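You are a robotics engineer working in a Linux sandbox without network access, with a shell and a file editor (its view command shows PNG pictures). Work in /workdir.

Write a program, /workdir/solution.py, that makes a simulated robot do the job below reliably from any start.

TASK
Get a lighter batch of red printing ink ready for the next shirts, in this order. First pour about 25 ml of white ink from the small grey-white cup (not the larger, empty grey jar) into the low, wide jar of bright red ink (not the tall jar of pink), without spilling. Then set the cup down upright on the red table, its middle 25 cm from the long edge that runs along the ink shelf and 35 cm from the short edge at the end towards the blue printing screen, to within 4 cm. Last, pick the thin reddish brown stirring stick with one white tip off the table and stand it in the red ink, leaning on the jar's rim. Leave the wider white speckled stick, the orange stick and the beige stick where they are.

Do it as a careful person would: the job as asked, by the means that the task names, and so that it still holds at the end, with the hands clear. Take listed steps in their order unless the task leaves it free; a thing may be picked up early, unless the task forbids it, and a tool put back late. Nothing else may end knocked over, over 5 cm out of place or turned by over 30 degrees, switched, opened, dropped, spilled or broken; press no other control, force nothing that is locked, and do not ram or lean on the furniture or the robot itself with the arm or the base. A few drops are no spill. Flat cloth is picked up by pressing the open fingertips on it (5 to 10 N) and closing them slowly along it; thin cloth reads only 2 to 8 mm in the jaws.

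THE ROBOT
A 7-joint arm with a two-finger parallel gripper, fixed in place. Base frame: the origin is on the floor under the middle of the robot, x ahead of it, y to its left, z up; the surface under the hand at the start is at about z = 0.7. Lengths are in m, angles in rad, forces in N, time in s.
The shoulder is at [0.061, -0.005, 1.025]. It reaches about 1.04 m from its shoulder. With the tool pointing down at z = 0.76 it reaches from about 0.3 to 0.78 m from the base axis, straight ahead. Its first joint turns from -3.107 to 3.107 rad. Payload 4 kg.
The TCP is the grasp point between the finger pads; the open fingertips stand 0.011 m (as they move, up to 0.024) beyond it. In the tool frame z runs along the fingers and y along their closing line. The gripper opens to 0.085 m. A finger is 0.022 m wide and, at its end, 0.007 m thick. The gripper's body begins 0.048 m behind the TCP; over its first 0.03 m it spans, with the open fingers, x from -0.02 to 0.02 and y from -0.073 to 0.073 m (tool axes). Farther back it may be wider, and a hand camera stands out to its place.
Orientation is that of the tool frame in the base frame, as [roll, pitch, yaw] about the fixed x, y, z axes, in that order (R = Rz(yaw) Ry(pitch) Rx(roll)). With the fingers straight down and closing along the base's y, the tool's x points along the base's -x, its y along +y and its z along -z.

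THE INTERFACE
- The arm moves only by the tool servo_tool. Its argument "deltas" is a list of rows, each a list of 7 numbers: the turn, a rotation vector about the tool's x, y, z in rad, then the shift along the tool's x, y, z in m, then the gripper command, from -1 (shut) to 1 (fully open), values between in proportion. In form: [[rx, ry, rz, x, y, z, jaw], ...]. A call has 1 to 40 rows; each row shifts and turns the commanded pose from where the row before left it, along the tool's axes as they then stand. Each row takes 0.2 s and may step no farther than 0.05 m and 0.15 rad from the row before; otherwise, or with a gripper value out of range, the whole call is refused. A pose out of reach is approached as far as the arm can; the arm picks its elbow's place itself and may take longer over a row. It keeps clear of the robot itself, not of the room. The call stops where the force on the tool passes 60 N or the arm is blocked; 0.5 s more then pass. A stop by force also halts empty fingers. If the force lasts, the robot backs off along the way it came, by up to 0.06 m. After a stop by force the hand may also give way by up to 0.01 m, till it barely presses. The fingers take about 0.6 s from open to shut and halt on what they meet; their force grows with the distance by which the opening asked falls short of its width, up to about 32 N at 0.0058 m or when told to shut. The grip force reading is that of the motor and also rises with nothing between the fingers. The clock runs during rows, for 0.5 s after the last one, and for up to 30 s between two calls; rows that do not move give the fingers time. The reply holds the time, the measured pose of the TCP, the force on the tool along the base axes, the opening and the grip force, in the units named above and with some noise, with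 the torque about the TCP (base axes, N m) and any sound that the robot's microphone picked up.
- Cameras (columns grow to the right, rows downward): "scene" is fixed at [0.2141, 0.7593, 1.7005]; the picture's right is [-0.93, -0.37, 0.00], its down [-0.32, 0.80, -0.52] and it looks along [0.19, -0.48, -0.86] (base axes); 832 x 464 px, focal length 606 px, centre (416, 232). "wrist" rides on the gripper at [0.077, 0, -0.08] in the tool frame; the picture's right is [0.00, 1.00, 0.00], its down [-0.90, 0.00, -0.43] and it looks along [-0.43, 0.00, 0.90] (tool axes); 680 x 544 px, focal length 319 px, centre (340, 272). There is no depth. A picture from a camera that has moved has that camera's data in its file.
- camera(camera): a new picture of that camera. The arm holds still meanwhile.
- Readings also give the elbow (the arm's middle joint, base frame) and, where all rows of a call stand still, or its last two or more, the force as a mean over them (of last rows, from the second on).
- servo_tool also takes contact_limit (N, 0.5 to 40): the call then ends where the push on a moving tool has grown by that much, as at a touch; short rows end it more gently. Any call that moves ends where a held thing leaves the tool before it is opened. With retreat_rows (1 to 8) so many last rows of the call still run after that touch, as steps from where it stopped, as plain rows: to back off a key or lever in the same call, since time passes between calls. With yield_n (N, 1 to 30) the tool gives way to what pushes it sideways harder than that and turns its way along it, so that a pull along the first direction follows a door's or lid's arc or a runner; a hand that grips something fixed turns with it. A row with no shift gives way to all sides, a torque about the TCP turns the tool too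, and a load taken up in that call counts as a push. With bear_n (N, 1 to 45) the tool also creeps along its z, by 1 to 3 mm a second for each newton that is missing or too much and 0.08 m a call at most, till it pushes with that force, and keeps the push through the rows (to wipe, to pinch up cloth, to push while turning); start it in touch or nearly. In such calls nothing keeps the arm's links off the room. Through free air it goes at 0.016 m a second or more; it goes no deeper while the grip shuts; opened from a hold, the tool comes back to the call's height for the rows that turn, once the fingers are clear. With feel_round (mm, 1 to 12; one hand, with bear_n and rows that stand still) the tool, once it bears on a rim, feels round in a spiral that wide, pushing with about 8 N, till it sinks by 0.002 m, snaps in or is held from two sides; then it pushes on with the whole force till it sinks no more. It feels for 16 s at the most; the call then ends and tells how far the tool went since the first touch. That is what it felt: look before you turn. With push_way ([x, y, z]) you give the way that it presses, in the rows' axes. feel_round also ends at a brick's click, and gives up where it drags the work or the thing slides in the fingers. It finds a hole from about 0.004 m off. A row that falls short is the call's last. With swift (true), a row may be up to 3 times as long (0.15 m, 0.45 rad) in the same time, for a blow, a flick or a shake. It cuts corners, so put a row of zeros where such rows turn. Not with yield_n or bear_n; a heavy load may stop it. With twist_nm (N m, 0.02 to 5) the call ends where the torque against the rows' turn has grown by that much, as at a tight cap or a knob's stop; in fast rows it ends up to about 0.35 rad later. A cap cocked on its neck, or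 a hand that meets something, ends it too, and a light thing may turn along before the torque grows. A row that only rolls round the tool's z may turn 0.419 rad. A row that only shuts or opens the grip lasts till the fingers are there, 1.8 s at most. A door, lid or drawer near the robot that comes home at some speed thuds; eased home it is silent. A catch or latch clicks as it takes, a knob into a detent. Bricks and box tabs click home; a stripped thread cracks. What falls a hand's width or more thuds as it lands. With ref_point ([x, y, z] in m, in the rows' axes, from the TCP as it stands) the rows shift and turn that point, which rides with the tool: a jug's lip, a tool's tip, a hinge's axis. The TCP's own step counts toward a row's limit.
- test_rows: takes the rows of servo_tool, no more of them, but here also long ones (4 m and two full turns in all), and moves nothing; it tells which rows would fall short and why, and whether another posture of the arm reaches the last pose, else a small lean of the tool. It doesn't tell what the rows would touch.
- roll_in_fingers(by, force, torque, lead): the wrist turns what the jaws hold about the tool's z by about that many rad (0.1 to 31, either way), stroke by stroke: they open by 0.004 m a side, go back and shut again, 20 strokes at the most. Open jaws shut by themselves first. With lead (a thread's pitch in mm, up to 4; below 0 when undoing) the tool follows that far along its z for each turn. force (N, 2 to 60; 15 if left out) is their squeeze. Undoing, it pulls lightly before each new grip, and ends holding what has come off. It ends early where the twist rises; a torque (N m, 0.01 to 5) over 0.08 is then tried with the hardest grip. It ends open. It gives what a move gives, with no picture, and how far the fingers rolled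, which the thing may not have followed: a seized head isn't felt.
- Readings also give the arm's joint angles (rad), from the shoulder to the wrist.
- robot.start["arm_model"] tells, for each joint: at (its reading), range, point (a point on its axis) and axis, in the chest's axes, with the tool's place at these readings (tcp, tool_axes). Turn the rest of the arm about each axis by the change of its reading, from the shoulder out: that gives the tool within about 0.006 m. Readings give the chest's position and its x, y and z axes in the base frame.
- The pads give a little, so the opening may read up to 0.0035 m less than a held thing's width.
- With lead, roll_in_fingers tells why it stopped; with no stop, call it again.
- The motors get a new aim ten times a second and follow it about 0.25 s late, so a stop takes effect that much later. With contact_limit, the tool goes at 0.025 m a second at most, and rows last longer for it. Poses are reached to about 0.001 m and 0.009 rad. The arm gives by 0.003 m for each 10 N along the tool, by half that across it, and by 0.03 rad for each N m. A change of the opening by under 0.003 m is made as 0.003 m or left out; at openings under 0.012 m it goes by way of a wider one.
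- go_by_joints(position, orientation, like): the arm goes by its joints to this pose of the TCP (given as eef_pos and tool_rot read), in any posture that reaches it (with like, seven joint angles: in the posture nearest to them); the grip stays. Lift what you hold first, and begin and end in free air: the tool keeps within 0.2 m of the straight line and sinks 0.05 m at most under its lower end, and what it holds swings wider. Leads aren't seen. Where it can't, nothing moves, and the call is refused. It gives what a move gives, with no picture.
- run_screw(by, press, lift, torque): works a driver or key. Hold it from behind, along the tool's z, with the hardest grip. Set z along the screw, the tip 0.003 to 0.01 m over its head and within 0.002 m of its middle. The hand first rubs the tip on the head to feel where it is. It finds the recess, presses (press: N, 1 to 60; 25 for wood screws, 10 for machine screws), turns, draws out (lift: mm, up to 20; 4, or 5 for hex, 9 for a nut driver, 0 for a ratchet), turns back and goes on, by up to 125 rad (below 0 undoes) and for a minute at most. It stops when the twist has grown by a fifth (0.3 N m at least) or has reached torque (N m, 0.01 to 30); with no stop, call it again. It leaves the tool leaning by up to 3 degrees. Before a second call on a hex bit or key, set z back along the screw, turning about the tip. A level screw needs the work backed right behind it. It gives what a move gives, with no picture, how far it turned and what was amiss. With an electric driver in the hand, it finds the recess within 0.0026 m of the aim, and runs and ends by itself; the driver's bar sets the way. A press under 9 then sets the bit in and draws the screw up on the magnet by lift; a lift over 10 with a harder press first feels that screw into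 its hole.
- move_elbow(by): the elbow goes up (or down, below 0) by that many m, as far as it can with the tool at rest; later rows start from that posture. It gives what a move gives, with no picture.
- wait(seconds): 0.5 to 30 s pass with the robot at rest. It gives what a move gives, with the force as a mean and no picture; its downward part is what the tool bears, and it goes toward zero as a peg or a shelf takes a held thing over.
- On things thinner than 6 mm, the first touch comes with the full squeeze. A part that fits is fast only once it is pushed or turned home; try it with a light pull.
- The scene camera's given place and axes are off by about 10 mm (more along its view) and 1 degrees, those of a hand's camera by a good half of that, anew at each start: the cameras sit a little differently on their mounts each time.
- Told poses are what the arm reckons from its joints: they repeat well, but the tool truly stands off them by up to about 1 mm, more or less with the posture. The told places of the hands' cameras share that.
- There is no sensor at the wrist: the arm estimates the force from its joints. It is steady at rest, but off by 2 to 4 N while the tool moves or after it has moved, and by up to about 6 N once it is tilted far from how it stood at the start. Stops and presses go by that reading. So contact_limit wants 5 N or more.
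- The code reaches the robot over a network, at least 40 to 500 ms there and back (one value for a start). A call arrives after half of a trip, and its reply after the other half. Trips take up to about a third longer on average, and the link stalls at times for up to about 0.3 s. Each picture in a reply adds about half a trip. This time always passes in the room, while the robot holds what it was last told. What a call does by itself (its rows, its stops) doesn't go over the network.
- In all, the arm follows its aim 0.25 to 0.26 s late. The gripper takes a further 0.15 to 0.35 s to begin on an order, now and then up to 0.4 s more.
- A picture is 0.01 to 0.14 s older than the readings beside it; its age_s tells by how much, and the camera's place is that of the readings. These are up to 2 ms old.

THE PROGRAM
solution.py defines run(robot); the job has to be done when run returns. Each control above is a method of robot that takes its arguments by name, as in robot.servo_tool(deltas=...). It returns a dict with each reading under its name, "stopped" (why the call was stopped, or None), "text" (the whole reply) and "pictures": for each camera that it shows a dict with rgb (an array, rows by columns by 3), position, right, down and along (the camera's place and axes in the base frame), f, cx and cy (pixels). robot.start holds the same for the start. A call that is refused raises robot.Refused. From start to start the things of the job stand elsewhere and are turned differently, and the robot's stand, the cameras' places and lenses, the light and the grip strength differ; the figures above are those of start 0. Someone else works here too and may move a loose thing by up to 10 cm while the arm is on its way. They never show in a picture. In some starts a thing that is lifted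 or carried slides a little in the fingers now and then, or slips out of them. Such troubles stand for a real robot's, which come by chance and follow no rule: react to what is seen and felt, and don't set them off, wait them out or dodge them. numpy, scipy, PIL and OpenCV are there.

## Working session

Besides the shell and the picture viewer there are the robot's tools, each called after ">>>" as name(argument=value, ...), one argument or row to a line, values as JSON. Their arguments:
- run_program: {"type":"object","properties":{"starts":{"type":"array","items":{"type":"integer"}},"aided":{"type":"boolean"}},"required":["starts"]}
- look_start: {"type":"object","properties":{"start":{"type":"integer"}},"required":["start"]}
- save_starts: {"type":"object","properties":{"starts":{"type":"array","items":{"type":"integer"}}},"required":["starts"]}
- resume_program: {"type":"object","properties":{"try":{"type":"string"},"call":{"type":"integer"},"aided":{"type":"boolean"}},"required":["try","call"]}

Start 0 reads:
t: 0.0
eef_pos: [0.4005, 0.2258, 1.0801]
tool_rot: [3.142, 0.0, 3.142]
contact_force: [0.0, 0.0, 0.0]
wrist_torque: [0.0, 0.0, 0.0]
gripper_width: 0.0851
gripper_force: 0.1
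joint angles: [0.239, 0.267, -0.459, 1.468, 0.119, 1.435, 2.442]
elbow: [0.1659, 0.0199, 1.4311]
chest position: [-0.0001, 0.0001, 1.0248]
chest axes: [[1.0, 0.0004, 0.0], [-0.0004, 1.0, 0.0], [0.0, 0.0, 1.0]]
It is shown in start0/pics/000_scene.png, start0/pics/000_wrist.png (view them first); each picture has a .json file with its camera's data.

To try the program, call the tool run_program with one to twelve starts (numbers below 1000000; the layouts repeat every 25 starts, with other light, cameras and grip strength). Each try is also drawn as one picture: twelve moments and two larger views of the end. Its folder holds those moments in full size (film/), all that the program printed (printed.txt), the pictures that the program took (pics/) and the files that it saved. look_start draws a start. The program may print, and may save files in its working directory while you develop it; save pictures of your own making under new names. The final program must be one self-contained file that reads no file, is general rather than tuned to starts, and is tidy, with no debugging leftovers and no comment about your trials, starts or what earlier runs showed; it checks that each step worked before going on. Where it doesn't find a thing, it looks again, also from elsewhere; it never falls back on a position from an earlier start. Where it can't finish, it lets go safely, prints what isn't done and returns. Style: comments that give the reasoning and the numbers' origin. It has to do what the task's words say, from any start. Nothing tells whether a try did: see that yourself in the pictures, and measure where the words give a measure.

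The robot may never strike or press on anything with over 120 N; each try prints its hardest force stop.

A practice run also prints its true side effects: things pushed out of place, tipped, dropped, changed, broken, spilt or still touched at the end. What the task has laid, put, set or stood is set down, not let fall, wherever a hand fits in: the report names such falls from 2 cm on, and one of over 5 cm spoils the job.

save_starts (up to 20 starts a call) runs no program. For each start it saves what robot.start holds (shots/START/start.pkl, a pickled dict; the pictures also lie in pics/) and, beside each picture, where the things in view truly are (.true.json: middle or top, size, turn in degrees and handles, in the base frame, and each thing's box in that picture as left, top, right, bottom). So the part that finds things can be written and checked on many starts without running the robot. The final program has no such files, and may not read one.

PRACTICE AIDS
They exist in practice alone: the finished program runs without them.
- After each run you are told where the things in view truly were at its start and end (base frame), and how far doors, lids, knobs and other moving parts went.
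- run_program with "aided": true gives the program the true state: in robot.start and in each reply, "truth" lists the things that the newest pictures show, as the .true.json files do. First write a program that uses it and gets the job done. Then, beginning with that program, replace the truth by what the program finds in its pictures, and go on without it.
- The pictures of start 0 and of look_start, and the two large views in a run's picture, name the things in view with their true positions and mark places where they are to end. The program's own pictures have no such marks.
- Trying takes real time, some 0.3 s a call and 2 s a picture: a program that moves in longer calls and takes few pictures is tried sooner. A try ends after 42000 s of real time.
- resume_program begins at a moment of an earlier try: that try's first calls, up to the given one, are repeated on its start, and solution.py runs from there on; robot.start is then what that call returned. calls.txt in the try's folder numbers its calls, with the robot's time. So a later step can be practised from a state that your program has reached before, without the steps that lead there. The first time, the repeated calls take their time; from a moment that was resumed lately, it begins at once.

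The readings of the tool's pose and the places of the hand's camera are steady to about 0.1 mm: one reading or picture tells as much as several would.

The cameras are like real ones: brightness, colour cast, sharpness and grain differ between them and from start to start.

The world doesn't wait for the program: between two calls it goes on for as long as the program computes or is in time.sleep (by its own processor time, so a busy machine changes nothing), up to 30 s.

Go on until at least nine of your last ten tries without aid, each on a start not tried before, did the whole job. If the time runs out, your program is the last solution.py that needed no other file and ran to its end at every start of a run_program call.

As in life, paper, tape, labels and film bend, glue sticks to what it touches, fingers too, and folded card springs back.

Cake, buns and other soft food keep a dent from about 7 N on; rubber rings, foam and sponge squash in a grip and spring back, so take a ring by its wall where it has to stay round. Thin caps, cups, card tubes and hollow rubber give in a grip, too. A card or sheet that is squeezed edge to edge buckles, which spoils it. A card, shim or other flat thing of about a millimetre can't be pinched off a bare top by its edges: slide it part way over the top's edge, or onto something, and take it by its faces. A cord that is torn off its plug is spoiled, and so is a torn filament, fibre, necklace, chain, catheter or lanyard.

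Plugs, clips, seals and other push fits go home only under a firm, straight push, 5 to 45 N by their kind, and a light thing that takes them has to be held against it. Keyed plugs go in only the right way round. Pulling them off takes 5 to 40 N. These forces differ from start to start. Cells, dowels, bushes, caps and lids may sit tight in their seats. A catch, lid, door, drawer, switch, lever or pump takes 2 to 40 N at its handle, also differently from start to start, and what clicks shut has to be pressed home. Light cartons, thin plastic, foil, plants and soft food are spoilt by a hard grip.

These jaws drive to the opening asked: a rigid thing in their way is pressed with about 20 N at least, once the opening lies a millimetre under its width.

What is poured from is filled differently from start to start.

```bash
cd /workdir; ls -laR . | head -50; cat start0/pics/*.json; nproc; free -g; python3 -c "import cv2, scipy, numpy; print(cv2.__version__, scipy.__version__, numpy.__version__)"
```

```text
.:
total 16
drwxr-xr-x  4 agent agent 4096 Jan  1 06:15 .
drwxr-xr-x 22 root  root  4096 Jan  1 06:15 ..
drwxr-xr-x  2 agent agent 4096 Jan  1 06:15 pics
drwxr-xr-x  3 agent agent 4096 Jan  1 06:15 start0

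./pics:
total 8
drwxr-xr-x 2 agent agent 4096 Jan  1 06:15 .
drwxr-xr-x 4 agent agent 4096 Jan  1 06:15 ..

./start0:
total 12
drwxr-xr-x 3 agent agent 4096 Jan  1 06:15 .
drwxr-xr-x 4 agent agent 4096 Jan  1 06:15 ..
drwxr-xr-x 2 agent agent 4096 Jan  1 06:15 pics

./start0/pics:
total 1208
drwxr-xr-x 2 agent agent   4096 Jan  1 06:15 .
drwxr-xr-x 3 agent agent   4096 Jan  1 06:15 ..
-rw-r--r-- 1 agent agent    198 Jan  1  1970 000_scene.json
-rw-r--r-- 1 agent agent 611209 Jan  1  1970 000_scene.png
-rw-r--r-- 1 agent agent    195 Jan  1  1970 000_wrist.json
-rw-r--r-- 1 agent agent 604228 Jan  1  1970 000_wrist.png
{"position": [0.2141, 0.7593, 1.7005], "right": [-0.9289, -0.3703, 0.0], "down": [-0.3169, 0.795, -0.5172], "along": [0.1915, -0.4804, -0.8559], "f": 606.0, "cx": 416.0, "cy": 232.0, "age_s": 0.073}{"position": [0.3241, 0.2249, 1.1602], "right": [0.0001, 1.0, 0.0007], "down": [0.9029, -0.0005, 0.4298], "along": [0.4298, 0.0006, -0.9029], "f": 318.9, "cx": 340.0, "cy": 272.0, "age_s": 0.032}2
               total        used        free      shared  buff/cache   available
Mem:               3           0           3           0           0           3
Swap:              0           0           0
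4.12.0 1.16.1 2.3.5
```

View /workdir/start0/pics/000_scene.png

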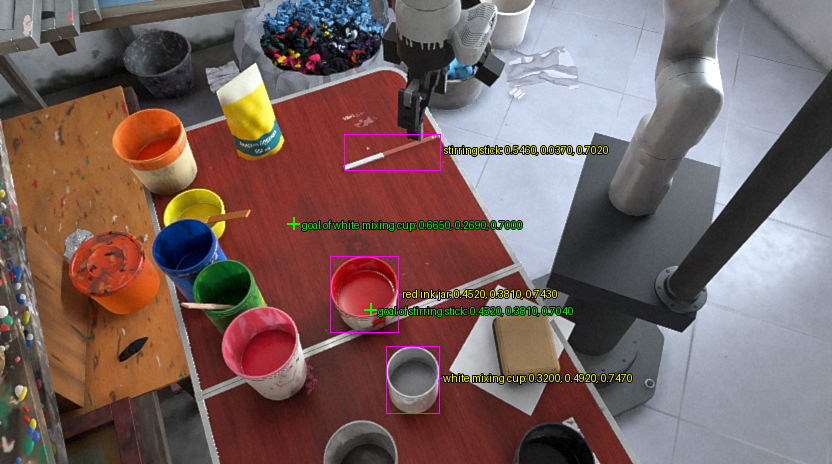

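View /workdir/start0/pics/000_wrist.png

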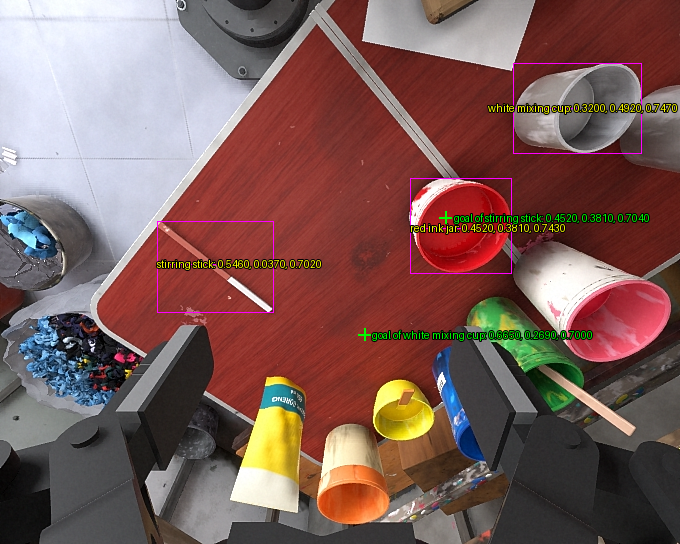

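>>> save_starts(
  starts=[0,1,2,3,4,5,6,7,8,9,10,11,12],
)

```text
shots/0: start.pkl, pics/000_scene.true.json, pics/000_wrist.true.json
shots/1: start.pkl, pics/000_scene.true.json, pics/000_wrist.true.json
shots/2: start.pkl, pics/000_scene.true.json, pics/000_wrist.true.json
shots/3: start.pkl, pics/000_scene.true.json, pics/000_wrist.true.json
shots/4: start.pkl, pics/000_scene.true.json, pics/000_wrist.true.json
shots/5: start.pkl, pics/000_scene.true.json, pics/000_wrist.true.json
shots/6: start.pkl, pics/000_scene.true.json, pics/000_wrist.true.json
shots/7: start.pkl, pics/000_scene.true.json, pics/000_wrist.true.json
shots/8: start.pkl, pics/000_scene.true.json, pics/000_wrist.true.json
shots/9: start.pkl, pics/000_scene.true.json, pics/000_wrist.true.json
shots/10: start.pkl, pics/000_scene.true.json, pics/000_wrist.true.json
shots/11: start.pkl, pics/000_scene.true.json, pics/000_wrist.true.json
shots/12: start.pkl, pics/000_scene.true.json, pics/000_wrist.true.json
```

>>> look_start(
  start=1,
)

```text
t: 0.0
eef_pos: [0.459, -0.0294, 1.1129]
tool_rot: [3.14, 0.002, 3.141]
contact_force: [0.0, 0.0, 0.0]
wrist_torque: [0.0, 0.0, 0.0]
gripper_width: 0.0852
gripper_force: 0.0
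joint angles: [2.164, -0.728, 1.356, 1.44, 0.733, 1.81, 2.475]
elbow: [0.223, -0.2221, 1.343]
chest position: [-0.0001, -0.0, 1.0248]
chest axes: [[1.0, 0.0, 0.0], [0.0, 1.0, 0.0], [0.0, 0.0, 1.0]]
pictures: runs/002_start1/pics/000_scene.png, runs/002_start1/pics/000_wrist.png
```

```bash
cd /workdir; cat shots/0/pics/*.true.json; echo; python3 -c "
import pickle
d=pickle.load(open('shots/0/start.pkl','rb'))
for k,v in d.items():
    if k=='pictures':
        for c,p in v.items(): print(c,{a:(b if a!='rgb' else b.shape) for a,b in p.items()})
    else: print(k,v)
"; ls shots/0/pics runs/*
```

```text
{"time_s": 0.0, "things": [{"name": "white mixing cup", "centre": [0.32, 0.492, 0.747], "size": [0.08, 0.08, 0.094], "yaw": 142.0, "tilt": 0, "foot_top_z": [0.7, 0.794], "box": [386, 346, 439, 413]}, {"name": "red ink jar", "centre": [0.452, 0.381, 0.743], "size": [0.112, 0.112, 0.085], "yaw": 81.0, "tilt": 0, "foot_top_z": [0.7, 0.785], "box": [330, 256, 398, 332]}, {"name": "folding table", "top": [0.474, 0.262, 0.7], "size": [0.84, 0.38], "yaw": -45.0}, {"name": "stirring stick", "centre": [0.546, 0.037, 0.702], "size": [0.011, 0.004, 0.215], "yaw": -45.0, "tilt": 90, "foot_top_z": [0.7, 0.704], "box": [344, 134, 440, 170]}, {"name": "red jar", "top": [0.452, 0.381, 0.704], "size": [0.071, 0.071], "yaw": 81.0}]}{"time_s": 0.0, "things": [{"name": "white mixing cup", "centre": [0.32, 0.492, 0.747], "size": [0.08, 0.08, 0.094], "yaw": 142.0, "tilt": 0, "foot_top_z": [0.7, 0.794], "box": [513, 63, 641, 153]}, {"name": "red ink jar", "centre": [0.452, 0.381, 0.743], "size": [0.112, 0.112, 0.085], "yaw": 81.0, "tilt": 0, "foot_top_z": [0.7, 0.785], "box": [410, 178, 511, 273]}, {"name": "folding table", "top": [0.474, 0.262, 0.7], "size": [0.84, 0.38], "yaw": -45.0}, {"name":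 "stirring stick", "centre": [0.546, 0.037, 0.702], "size": [0.011, 0.004, 0.215], "yaw": -45.0, "tilt": 90, "foot_top_z": [0.7, 0.704], "box": [157, 221, 273, 312]}, {"name": "red jar", "top": [0.452, 0.381, 0.704], "size": [0.071, 0.071], "yaw": 81.0}]}
stopped None
text t: 0.0
eef_pos: [0.4005, 0.2258, 1.0801]
tool_rot: [3.142, 0.0, 3.142]
contact_force: [0.0, 0.0, 0.0]
wrist_torque: [0.0, 0.0, 0.0]
gripper_width: 0.0851
gripper_force: 0.1
joint angles: [0.239, 0.267, -0.459, 1.468, 0.119, 1.435, 2.442]
elbow: [0.1659, 0.0199, 1.4311]
chest position: [-0.0001, 0.0001, 1.0248]
chest axes: [[1.0, 0.0004, 0.0], [-0.0004, 1.0, 0.0], [0.0, 0.0, 1.0]]
t 0.0
eef_pos [0.4005, 0.2258, 1.0801]
tool_rot [3.142, 0.0, 3.142]
contact_force [0.0, 0.0, 0.0]
wrist_torque [0.0, 0.0, 0.0]
gripper_width 0.0851
gripper_force 0.1
joint angles [0.239, 0.267, -0.459, 1.468, 0.119, 1.435, 2.442]
elbow [0.1659, 0.0199, 1.4311]
chest position [-0.0001, 0.0001, 1.0248]
chest axes [[1.0, 0.0004, 0.0], [-0.0004, 1.0, 0.0], [0.0, 0.0, 1.0]]
scene {'position': array([0.2141, 0.7593, 1.7005]), 'right': array([-0.9289, -0.3703,  0.    ]), 'down': array([-0.3169,  0.795 , -0.5172]), 'along': array([ 0.1915, -0.4804, -0.8559]), 'f': 606.0, 'cx': 416.0, 'cy': 232.0, 'age_s': 0.073, 'rgb': (464, 832, 3)}
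wrist {'position': array([0.3241, 0.2249, 1.1602]), 'right': array([1.e-04, 1.e+00, 7.e-04]), 'down': array([ 9.029e-01, -5.000e-04,  4.298e-01]), 'along': array([ 4.298e-01,  6.000e-04, -9.029e-01]), 'f': 318.9, 'cx': 340.0, 'cy': 272.0, 'age_s': 0.032, 'rgb': (544, 680, 3)}
arm_model {'at': [0.23946, 0.26669, -0.4585, 1.4673, 0.11798, 1.43466, 2.44206], 'range': [[-3.05433, 3.05433], [-2.19911, 2.19911], [-3.05433, 3.05433], [0.03491, 2.53073], [-3.05433, 3.05433], [-2.04204, 2.04204], [-3.05433, 3.05433]], 'point': [[0.06, 0.0, -0.1284], [0.0613, -0.0052, 0.0], [0.1166, 0.0017, 0.2029], [0.1665, 0.0198, 0.4066], [0.3205, 0.1577, 0.3792], [0.4006, 0.2254, 0.3649], [0.4006, 0.2256, 0.1974]], 'axis': [[0.0, 0.0, 1.0], [-0.2371, 0.9715, 0.0], [-0.256, -0.0625, -0.9647], [-0.6274, 0.7699, 0.1166], [-0.758, -0.6381, 0.1353], [-0.6441, 0.765, 0.0], [-0.0004, -0.0003, 1.0]], 'slides': [False, False, False, False, False, False, False], 'tcp': [0.4006, 0.2257, 0.0554], 'tool_axes': [[-1.0, -0.0002, -0.0004], [-0.0002, 1.0, 0.0003], [0.0004, 0.0003, -1.0]]}
runs/002_start1:
pics

shots/0/pics:
000_scene.json
000_scene.png
000_scene.true.json
000_wrist.json
000_wrist.png
000_wrist.true.json
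```

View /workdir/runs/002_start1/pics/000_scene.png

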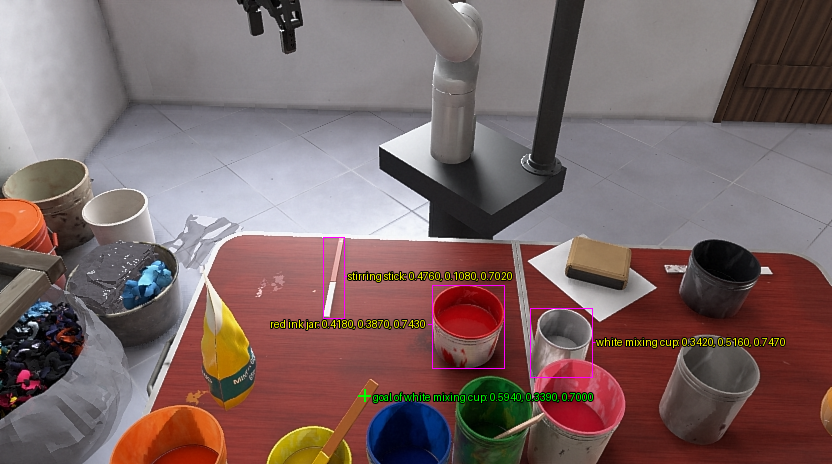

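View /workdir/runs/002_start1/pics/000_wrist.png

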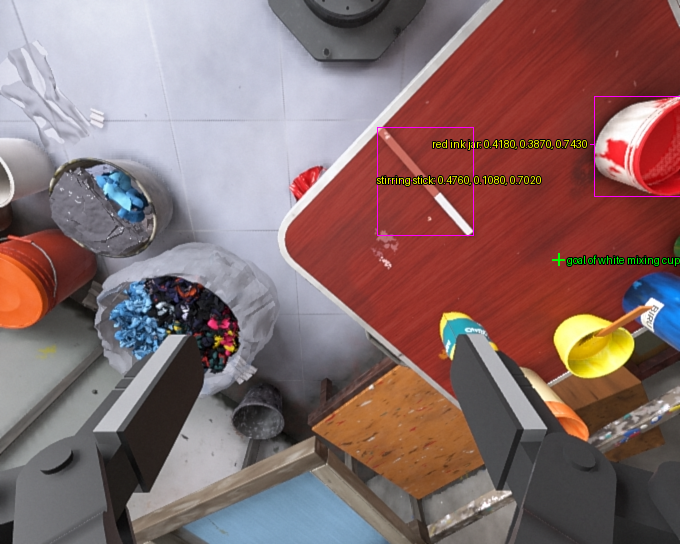

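```bash
cd /workdir; mkdir -p v; cat > mont.py <<'E'
import sys, cv2, numpy as np, json
def mont(files, cols, w, out, labels=None):
    ims=[]
    for i,f in enumerate(files):
        im=cv2.imread(f) if isinstance(f,str) else f
        s=w/im.shape[1]
        im=cv2.resize(im,None,fx=s,fy=s,interpolation=cv2.INTER_AREA if s<1 else cv2.INTER_CUBIC)
        cv2.putText(im,str(labels[i]) if labels is not None else str(i),(5,22),0,0.7,(0,255,255),2)
        ims.append(im)
    h=max(i.shape[0] for i in ims)
    ims=[np.pad(i,((0,h-i.shape[0]),(0,w-i.shape[1]),(0,0))) for i in ims]
    while len(ims)%cols: ims.append(np.zeros_like(ims[0]))
    cv2.imwrite(out,np.vstack([np.hstack(ims[i:i+cols]) for i in range(0,len(ims),cols)]))
E
python3 -c "
from mont import *
S=range(1,13)
mont([f'shots/{s}/pics/000_scene.png' for s in S],3,640,'v/sc.png',list(S))
mont([f'shots/{s}/pics/000_wrist.png' for s in S],4,480,'v/wr.png',list(S))
import pickle
for s in range(13):
    d=pickle.load(open(f'shots/{s}/start.pkl','rb'))
    T={}
    for c in ('scene','wrist'):
        for t in json.load(open(f'shots/{s}/pics/000_{c}.true.json'))['things']: T[t['name']]=t
    print(s,d['eef_pos'],d['joint angles'],d['pictures']['scene']['position'],d['pictures']['scene']['f'],d['pictures']['wrist']['f'])
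    for n,t in T.items(): print('    ',n,t.get('centre',t.get('top')),t['size'],t['yaw'])
"
```

```text
0 [0.4005, 0.2258, 1.0801] [0.239, 0.267, -0.459, 1.468, 0.119, 1.435, 2.442] [0.2141 0.7593 1.7005] 606.0 318.9
     white mixing cup [0.32, 0.492, 0.747] [0.08, 0.08, 0.094] 142.0
     red ink jar [0.452, 0.381, 0.743] [0.112, 0.112, 0.085] 81.0
     folding table [0.474, 0.262, 0.7] [0.84, 0.38] -45.0
     stirring stick [0.546, 0.037, 0.702] [0.011, 0.004, 0.215] -45.0
     red jar [0.452, 0.381, 0.704] [0.071, 0.071] 81.0
1 [0.459, -0.0294, 1.1129] [2.164, -0.728, 1.356, 1.44, 0.733, 1.81, 2.475] [0.9294 0.8091 1.4957] 615.6 318.9
     white mixing cup [0.342, 0.516, 0.747] [0.08, 0.08, 0.094] -41.0
     red ink jar [0.418, 0.387, 0.743] [0.112, 0.112, 0.085] -141.0
     folding table [0.403, 0.332, 0.7] [0.84, 0.38] -45.0
     stirring stick [0.476, 0.108, 0.702] [0.011, 0.004, 0.215] -45.0
2 [0.4062, 0.2794, 1.1076] [0.625, 0.319, -0.077, 1.276, 0.024, 1.548, 2.443] [ 0.9803 -0.5043  1.9188] 637.4 318.9
     white mixing cup [0.414, 0.419, 0.747] [0.08, 0.08, 0.094] 52.0
     red ink jar [0.624, 0.405, 0.743] [0.112, 0.112, 0.085] -70.0
     folding table [0.58, 0.297, 0.7] [0.84, 0.38] -45.0
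     stirring stick [0.652, 0.073, 0.702] [0.011, 0.004, 0.215] -45.0Traceback (most recent call last):
  File "<string>", line 13, in <module>
    for n,t in T.items(): print('    ',n,t.get('centre',t.get('top')),t['size'],t['yaw'])
                                                                      ~^^^^^^^^
KeyError: 'size'
```

View /workdir/v/sc.png

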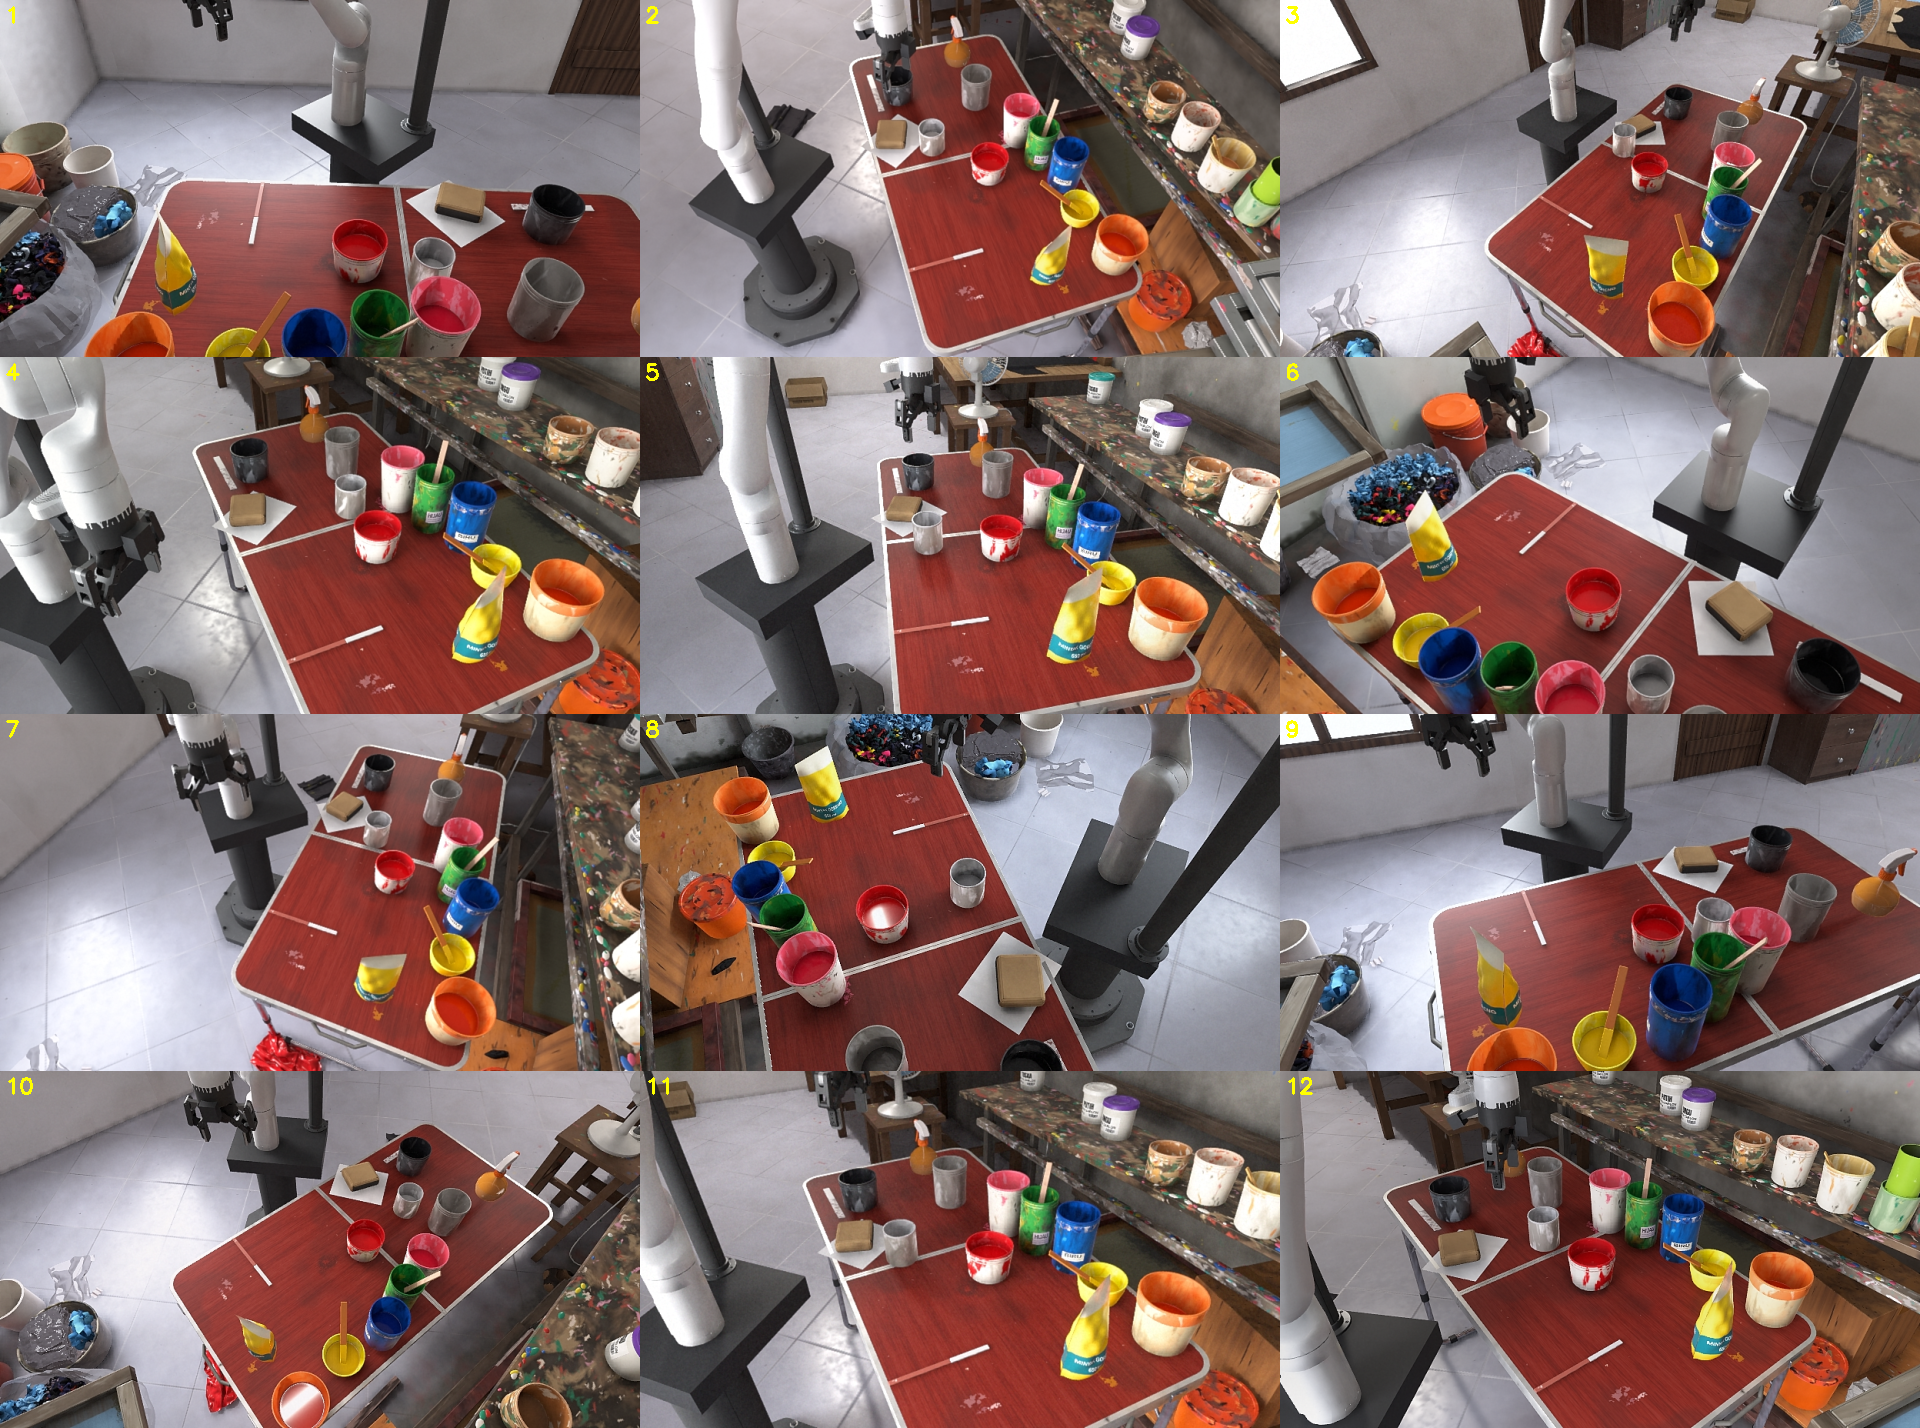

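View /workdir/v/wr.png

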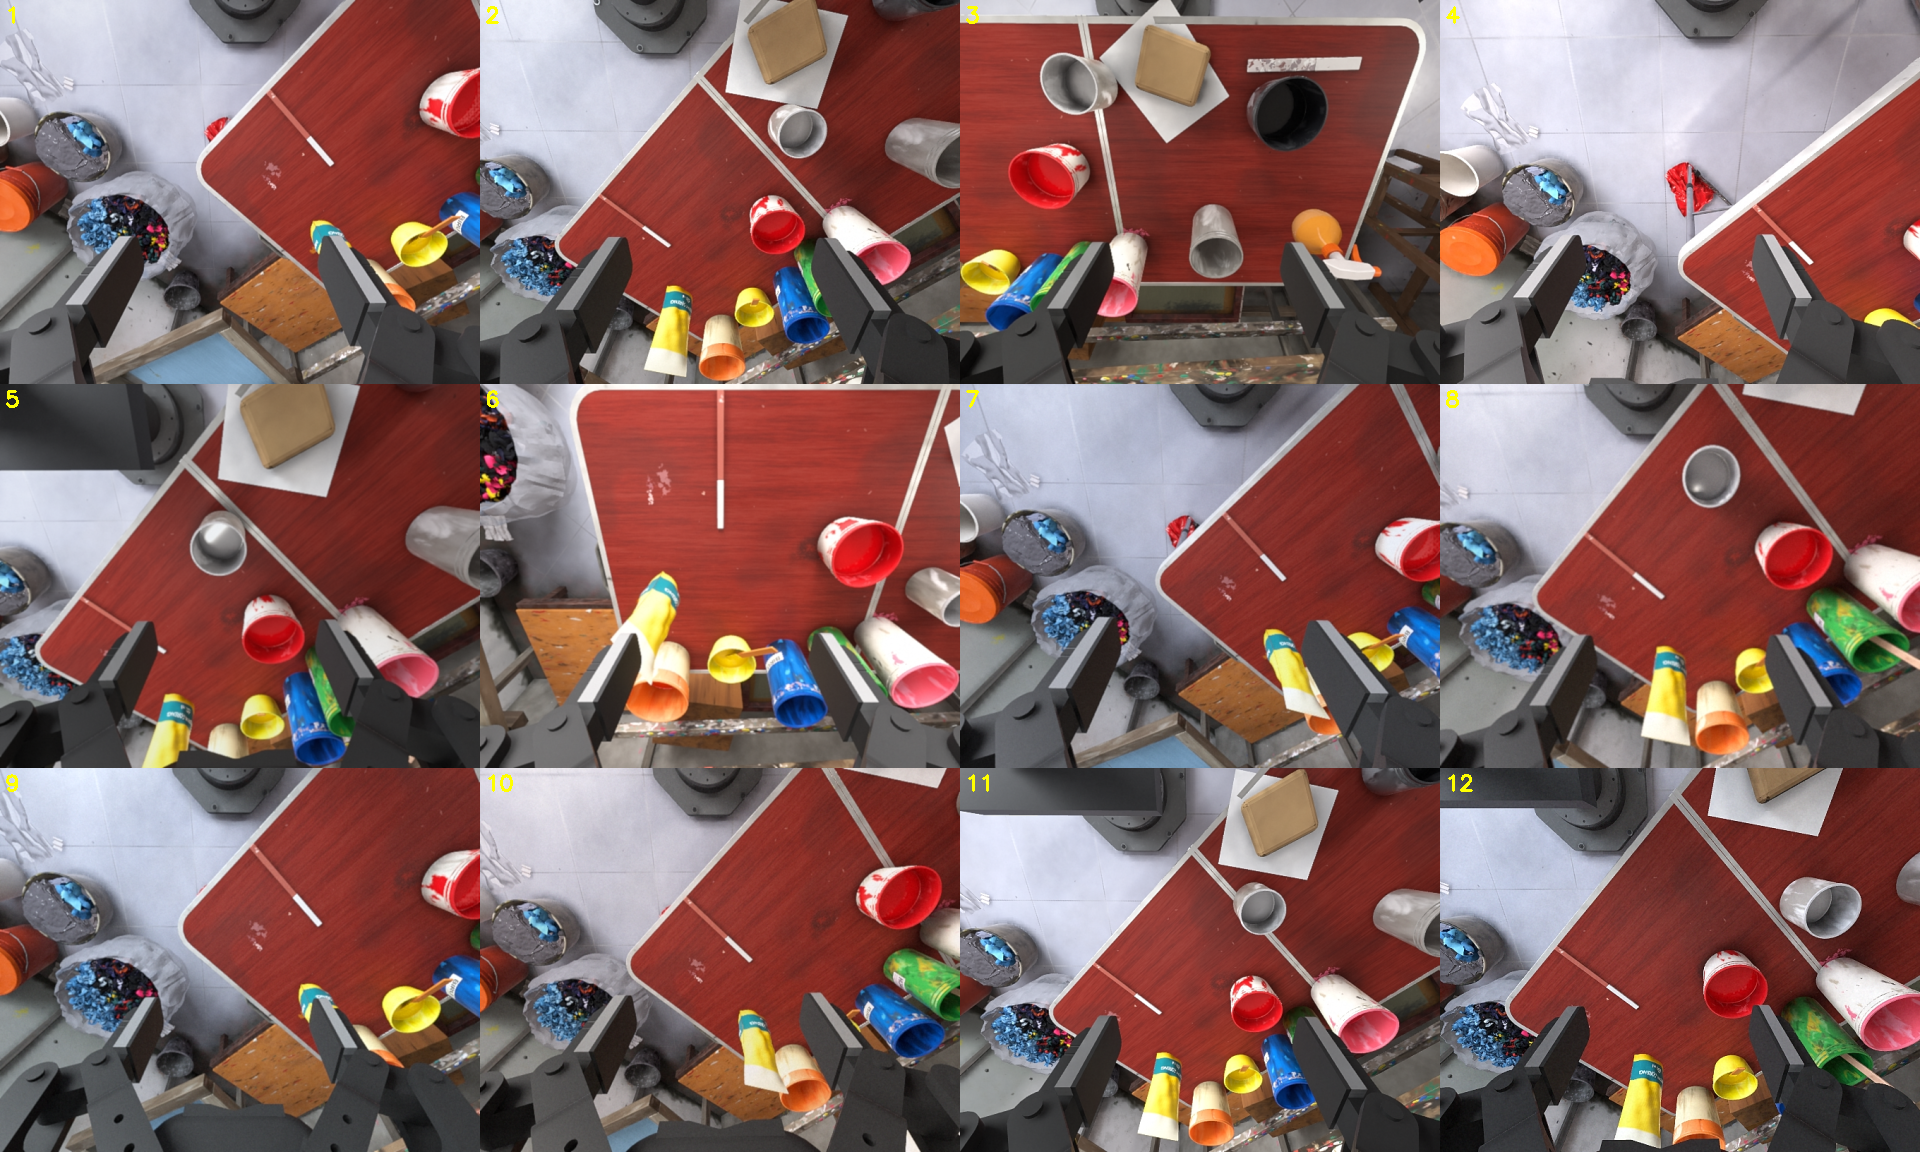

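```bash
cd /workdir; cat > tr.py <<'E'
import json,pickle,numpy as np
def truth(s):
    T={}
    for c in ('scene','wrist'):
        for t in json.load(open(f'shots/{s}/pics/000_{c}.true.json'))['things']: T[t['name']]=t
    return T
def start(s): return pickle.load(open(f'shots/{s}/start.pkl','rb'))
E
python3 -c "
from tr import *
for s in range(13):
    d=start(s);T=truth(s)
    print(s,d['eef_pos'],d['joint angles'],d['chest position'],d['pictures']['scene']['position'],d['pictures']['scene']['f'],d['pictures']['wrist']['f'])
    tb=T['folding table']; a=np.radians(tb['yaw']); R=np.array([[np.cos(a),np.sin(a)],[-np.sin(a),np.cos(a)]])
    print('   base in table',R@(-np.array(tb['top'][:2])))
    for n,t in T.items():
        c=t.get('centre',t.get('top'))
        print('    ',n,c,t.get('size'),t.get('yaw'), np.round(R@(np.array(c[:2])-tb['top'][:2]),3) if c else t)
"
```

```text
0 [0.4005, 0.2258, 1.0801] [0.239, 0.267, -0.459, 1.468, 0.119, 1.435, 2.442] [-0.0001, 0.0001, 1.0248] [0.2141 0.7593 1.7005] 606.0 318.9
   base in table [-0.14990664 -0.52043059]
     white mixing cup [0.32, 0.492, 0.747] [0.08, 0.08, 0.094] 142.0 [-0.272  0.054]
     red ink jar [0.452, 0.381, 0.743] [0.112, 0.112, 0.085] 81.0 [-0.1    0.069]
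     folding table [0.474, 0.262, 0.7] [0.84, 0.38] -45.0 [0. 0.]
     stirring stick [0.546, 0.037, 0.702] [0.011, 0.004, 0.215] -45.0 [ 0.21  -0.108]
     red jar [0.452, 0.381, 0.704] [0.071, 0.071] 81.0 [-0.1    0.069]
1 [0.459, -0.0294, 1.1129] [2.164, -0.728, 1.356, 1.44, 0.733, 1.81, 2.475] [-0.0001, -0.0, 1.0248] [0.9294 0.8091 1.4957] 615.6 318.9
   base in table [-0.05020458 -0.51972348]
     white mixing cup [0.342, 0.516, 0.747] [0.08, 0.08, 0.094] -41.0 [-0.173  0.087]
     red ink jar [0.418, 0.387, 0.743] [0.112, 0.112, 0.085] -141.0 [-0.028  0.049]
     folding table [0.403, 0.332, 0.7] [0.84, 0.38] -45.0 [0. 0.]
     stirring stick [0.476, 0.108, 0.702] [0.011, 0.004, 0.215] -45.0 [ 0.21  -0.107]
2 [0.4062, 0.2794, 1.1076] [0.625, 0.319, -0.077, 1.276, 0.024, 1.548, 2.443] [-0.0, 0.0001, 1.0249] [ 0.9803 -0.5043  1.9188] 637.4 318.9
   base in table [-0.20011122 -0.62013265]
     white mixing cup [0.414, 0.419, 0.747] [0.08, 0.08, 0.094] 52.0 [-0.204 -0.031]
     red ink jar [0.624, 0.405, 0.743] [0.112, 0.112, 0.085] -70.0 [-0.045  0.107]
     folding table [0.58, 0.297, 0.7] [0.84, 0.38] -45.0 [0. 0.]
     stirring stick [0.652, 0.073, 0.702] [0.011, 0.004, 0.215] -45.0 [ 0.209 -0.107]
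     sponge [0.274, 0.394, 0.718] None None [-0.285 -0.148]
     paper sheet [0.292, 0.394, 0.7] None None [-0.272 -0.135]
3 [0.4228, 0.1806, 1.0841] [0.047, 0.269, -0.552, 1.464, 0.14, 1.449, 2.538] [-0.0003, 0.0, 1.0248] [ 0.8511 -0.8107  1.476 ] 424.8 318.9
   base in table [-0.15 -0.47]
     white mixing cup [0.348, -0.009, 0.747] [0.08, 0.08, 0.094] -161.0 [-0.141 -0.122]
     red ink jar [0.506, -0.102, 0.743] [0.112, 0.112, 0.085] -138.0 [-0.048  0.036]
     folding table [0.47, -0.15, 0.7] [0.84, 0.38] -90.0 [0. 0.]
     stirring stick [0.362, -0.36, 0.702] [0.011, 0.004, 0.215] -90.0 [ 0.21  -0.108]
     open mixing tub [0.39, 0.325, 0.748] [0.11, 0.11, 0.095] -90.0 [-0.475 -0.08 ]
     sponge [0.322, 0.135, 0.718] None None [-0.285 -0.148]
     empty grey jar [0.643, 0.215, 0.766] [0.1, 0.1, 0.131] -90.0 [-0.365  0.173]
     paper sheet [0.335, 0.122, 0.7] None None [-0.272 -0.135]
     spray head [0.65, 0.46, 0.788] [0.097, 0.033, 0.16] -90.0 [-0.61  0.18]
     flat stick [0.314, 0.368, 0.702] [0.02, 0.004, 0.2] 1.0 [-0.518 -0.156]
4 [0.4618, -0.1215, 1.0233] [0.356, 0.37, 0.922, 1.613, -0.304, 1.311, -2.531] [0.0, 0.0, 1.0249] [ 0.8909 -0.4574  1.5296] 622.4 318.9
   base in table [-0.20011122 -0.66963012]
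     white mixing cup [0.566, 0.543, 0.747] [0.08, 0.08, 0.094] 36.0 [-0.184  0.115]
     red ink jar [0.68, 0.412, 0.743] [0.112, 0.112, 0.085] 73.0 [-0.011  0.103]
     folding table [0.615, 0.332, 0.7] [0.84, 0.38] -45.0 [0. 0.]
     stirring stick [0.688, 0.108, 0.702] [0.011, 0.004, 0.215] -45.0 [ 0.21  -0.107]
5 [0.2397, 0.3562, 1.0233] [1.068, 0.244, -0.042, 1.653, 0.01, 1.244, 2.03] [-0.0, 0.0, 1.0248] [ 0.8651 -0.4102  1.3909] 535.9 318.9
   base in table [-0.05020458 -0.51972348]
     white mixing cup [0.268, 0.329, 0.747] [0.08, 0.08, 0.094] -146.0 [-0.093 -0.098]
     red ink jar [0.447, 0.421, 0.743] [0.112, 0.112, 0.085] 35.0 [-0.032  0.094]
     folding table [0.403, 0.332, 0.7] [0.84, 0.38] -45.0 [0. 0.]
     stirring stick [0.566, 0.577, 0.811] [0.014, 0.004, 0.235] 179.0 [-0.058  0.288]
     sponge [0.097, 0.429, 0.718] None None [-0.285 -0.148]
     paper sheet [0.115, 0.429, 0.7] None None [-0.272 -0.135]
     pink jar [0.47, 0.619, 0.778] [0.11, 0.11, 0.155] -45.0 [-0.156  0.25 ]
     empty grey jar [0.267, 0.713, 0.766] [0.1, 0.1, 0.131] -45.0 [-0.366  0.173]
     open mixing tub [0.011, 0.612, 0.748] [0.11, 0.11, 0.095] -45.0 [-0.475 -0.079]
6 [0.4475, -0.3082, 1.062] [-0.44, 0.456, 0.393, 1.239, -0.169, 1.477, -2.33] [0.0, 0.0001, 1.0249] [0.9606 0.3101 1.6005] 637.4 318.9
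   base in table [-0.1  -0.47]
     white mixing cup [0.592, 0.132, 0.747] [0.08, 0.08, 0.094] -8.0 [-0.232  0.122]
     red ink jar [0.498, -0.067, 0.743] [0.112, 0.112, 0.085] 147.0 [-0.033  0.028]
     folding table [0.47, -0.1, 0.7] [0.84, 0.38] -90.0 [0. 0.]
     stirring stick [0.74, -0.256, 0.757] [0.017, 0.004, 0.19] -131.0 [0.156 0.27 ]
     red jar [0.498, -0.067, 0.704] [0.071, 0.071] 147.0 [-0.033  0.028]
     oil pouch [0.612, -0.433, 0.802] [0.076, 0.1, 0.205] -90.0 [0.333 0.142]
7 [0.4533, -0.0786, 1.112] [0.061, 0.206, 0.339, 1.421, -0.068, 1.524, -2.866] [-0.0001, -0.0, 1.0247] [ 1.0451 -0.1259  1.593 ] 460.7 318.9
   base in table [-0.14990664 -0.52043059]
     white mixing cup [0.345, 0.389, 0.747] [0.08, 0.08, 0.094] 46.0 [-0.181 -0.001]
     red ink jar [0.524, 0.346, 0.743] [0.112, 0.112, 0.085] 64.0 [-0.024  0.095]
     folding table [0.474, 0.262, 0.7] [0.84, 0.38] -45.0 [0. 0.]
     stirring stick [0.546, 0.037, 0.702] [0.011, 0.004, 0.215] -45.0 [ 0.21  -0.108]
8 [0.4323, 0.157, 1.0757] [-0.339, 0.401, -1.086, 1.482, 0.356, 1.471, 2.393] [-0.0, -0.0002, 1.0247] [0.1221 0.7711 1.6629] 616.1 318.9
   base in table [-0.14990664 -0.52043059]
     white mixing cup [0.365, 0.2, 0.747] [0.08, 0.08, 0.094] -40.0 [-0.033 -0.121]
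     red ink jar [0.498, 0.359, 0.743] [0.112, 0.112, 0.085] 22.0 [-0.052  0.086]
     folding table [0.474, 0.262, 0.7] [0.84, 0.38] -45.0 [0. 0.]
     stirring stick [0.546, 0.037, 0.702] [0.011, 0.004, 0.215] -45.0 [ 0.21  -0.108]
     red jar [0.498, 0.359, 0.704] [0.071, 0.071] 22.0 [-0.052  0.086]
9 [0.4579, 0.0443, 1.0796] [-0.74, 0.681, -1.607, 1.48, 0.684, 1.663, 2.34] [0.0001, -0.0, 1.0248] [1.096  0.6162 1.4168] 536.2 318.9
   base in table [-4.71180895e-17 -5.20430591e-01]
     white mixing cup [0.346, 0.564, 0.747] [0.08, 0.08, 0.094] -133.0 [-0.154  0.123]
     red ink jar [0.423, 0.457, 0.743] [0.112, 0.112, 0.085] -147.0 [-0.024  0.102]
     folding table [0.368, 0.368, 0.7] [0.84, 0.38] -45.0 [0. 0.]
     stirring stick [0.44, 0.143, 0.702] [0.011, 0.004, 0.215] -45.0 [ 0.21  -0.108]
     oil pouch [0.703, 0.233, 0.802] [0.076, 0.1, 0.205] -45.0 [0.332 0.141]
10 [0.4589, 0.0301, 1.1196] [-0.757, 0.559, -1.484, 1.363, 0.562, 1.7, 2.513] [0.0001, 0.0, 1.0249] [1.0424 0.3013 1.6662] 460.5 318.9
   base in table [-0.14990664 -0.52043059]
     white mixing cup [0.286, 0.52, 0.747] [0.08, 0.08, 0.094] 152.0 [-0.315  0.049]
     red ink jar [0.462, 0.384, 0.743] [0.112, 0.112, 0.085] -10.0 [-0.095  0.078]
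     folding table [0.474, 0.262, 0.7] [0.84, 0.38] -45.0 [0. 0.]
     stirring stick [0.546, 0.037, 0.702] [0.011, 0.004, 0.215] -45.0 [ 0.21  -0.108]
     red jar [0.462, 0.384, 0.704] [0.071, 0.071] -10.0 [-0.095  0.078]
11 [0.3019, 0.2946, 1.1185] [0.873, 0.159, -0.007, 1.45, 0.0, 1.529, 2.262] [0.0002, -0.0001, 1.0248] [ 0.7955 -0.4579  1.4442] 598.0 318.9
   base in table [-0.09970206 -0.57063517]
     white mixing cup [0.322, 0.401, 0.747] [0.08, 0.08, 0.094] -42.0 [-0.156 -0.059]
     red ink jar [0.551, 0.42, 0.743] [0.112, 0.112, 0.085] -83.0 [-0.007  0.116]
     folding table [0.474, 0.333, 0.7] [0.84, 0.38] -45.0 [0. 0.]
     stirring stick [0.546, 0.108, 0.702] [0.011, 0.004, 0.215] -45.0 [ 0.21  -0.108]
     sponge [0.167, 0.429, 0.718] None None [-0.285 -0.149]
12 [0.3062, 0.3432, 1.0407] [0.927, 0.284, -0.024, 1.538, 0.007, 1.318, 2.189] [0.0001, 0.0001, 1.0248] [ 0.5901 -0.4262  1.468 ] 624.3 318.9
   base in table [-1.96944593e-17 -5.69928066e-01]
     white mixing cup [0.309, 0.576, 0.747] [0.08, 0.08, 0.094] 134.0 [-0.189  0.056]
     red ink jar [0.457, 0.451, 0.743] [0.112, 0.112, 0.085] 24.0 [0.004 0.072]
     folding table [0.403, 0.403, 0.7] [0.84, 0.38] -45.0 [0. 0.]
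     stirring stick [0.476, 0.179, 0.702] [0.011, 0.004, 0.215] -45.0 [ 0.21  -0.107]
     red jar [0.457, 0.451, 0.704] [0.071, 0.071] 24.0 [0.004 0.072]
     sponge [0.097, 0.5, 0.718] None None [-0.285 -0.148]
     paper sheet [0.115, 0.5, 0.7] None None [-0.272 -0.135]
```

```bash
cd /workdir; mkdir -p dev; cat > dev/base.py <<'E'
import pickle, json, time
import numpy as np, cv2
from scipy.spatial.transform import Rotation as Rot
rad=np.radians
def frame(phi, lean):
    c,s=np.cos(phi),np.sin(phi)
    d=np.array([c,s,0.]); up=np.array([0,0,1.])
    x=np.cos(lean)*d+np.sin(lean)*up
    z=np.sin(lean)*d-np.cos(lean)*up
    return np.column_stack([x,np.cross(z,x),z])
CAM=np.array([0.077,0,-0.08])
class Arm:
    def __init__(s,robot):
        s.r=robot; s.jaw=1.0; s.log=[]; s.take(robot.start,'start')
    def take(s,d,tag=''):
        s.d=d
        if 'eef_pos' in d:
            s.p=np.array(d['eef_pos']); s.R=Rot.from_euler('xyz',d['tool_rot']).as_matrix()
        s.log.append((tag,d)); return d
    def rows(s,poses,v=0.03,w=0.12):
        out=[]; p,R=s.p,s.R
        for p1,R1 in poses:
            rv=Rot.from_matrix(R.T@R1).as_rotvec()
            n=max(1,int(np.ceil(max(np.linalg.norm(p1-p)/v,np.linalg.norm(rv)/w))))
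            st=Rot.from_rotvec(rv/n).as_matrix(); dp=(p1-p)/n
            for i in range(n):
                out.append([*map(float,rv/n),*map(float,R.T@dp),s.jaw]); R=R@st
            p=p1
        return out
    def path(s,poses,v=0.03,w=0.12,**kw):
        rows=s.rows(poses,v,w)
        for i in range(0,len(rows),40):
            d=s.take(s.r.servo_tool(deltas=rows[i:i+40],**kw),'move')
            if d['stopped']: print('stopped',d['stopped']); break
        print('err mm',np.round((s.p-poses[-1][0])*1e3,1),'deg',np.round(np.degrees(Rot.from_matrix(s.R@poses[-1][1].T).as_rotvec()),2),'q',d['joint angles'],'F',d['contact_force'],'t',d['t'], list(d.get('pictures',{})))
        return d
    def go(s,p,R,**kw): return s.path([(np.array(p,float),R)],**kw)
    def grip(s,j):
        s.jaw=j; d=s.take(s.r.servo_tool(deltas=[[0]*6+[j]]),'grip'); print('grip',d['gripper_width'],d['gripper_force']); return d
    def cam(s,c='wrist',tag=''):
        d=s.r.camera(camera=c); s.take(d,'cam '+tag); return d
    def save(s,n='log.pkl'): pickle.dump(s.log,open(n,'wb'))
def thing(d,n):
    for t in d['truth']:
        if t['name']==n: return t
E
cat > dev/e1.py <<'E'
def run(robot):
    a=Arm(robot)
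    print(robot.start['truth'])
    cup=np.array(thing(robot.start,'white mixing cup')['centre']); jar=np.array(thing(robot.start,'red ink jar')['centre'])
    az=np.arctan2(cup[1],cup[0])
    try:
        R=frame(az,rad(25.5))
        p=np.array([0.4,0.3,1.15])
        print(robot.test_rows(deltas=a.rows([(p,R)],4,6))['text'])
        d=a.take(robot.go_by_joints(position=list(p),orientation=list(Rot.from_matrix(R).as_euler('xyz'))));print(d['text'])
        d=a.cam(); print(d['text']); print(d.keys())
        for tgt in (cup,jar):
          az=np.arctan2(tgt[1],tgt[0])
          for phi,lean,dist in ((0,25.5,0.25),(0,25.5,0.17),(0,45,0.2),(0,0,0.2),(80,5,0.2),(-80,5,0.2)):
            R=frame(az+rad(phi),rad(lean))
            look=R@np.array([-0.43,0,0.903])
            c=np.array([*tgt[:2],0.794])-look*dist
            d=a.go(c-R@CAM,R)
            d=a.cam()
        print(d['text'])
        a.cam('scene')
    finally: a.save()
E
cat dev/base.py dev/e1.py > solution.py
```

```text
(no output)
```

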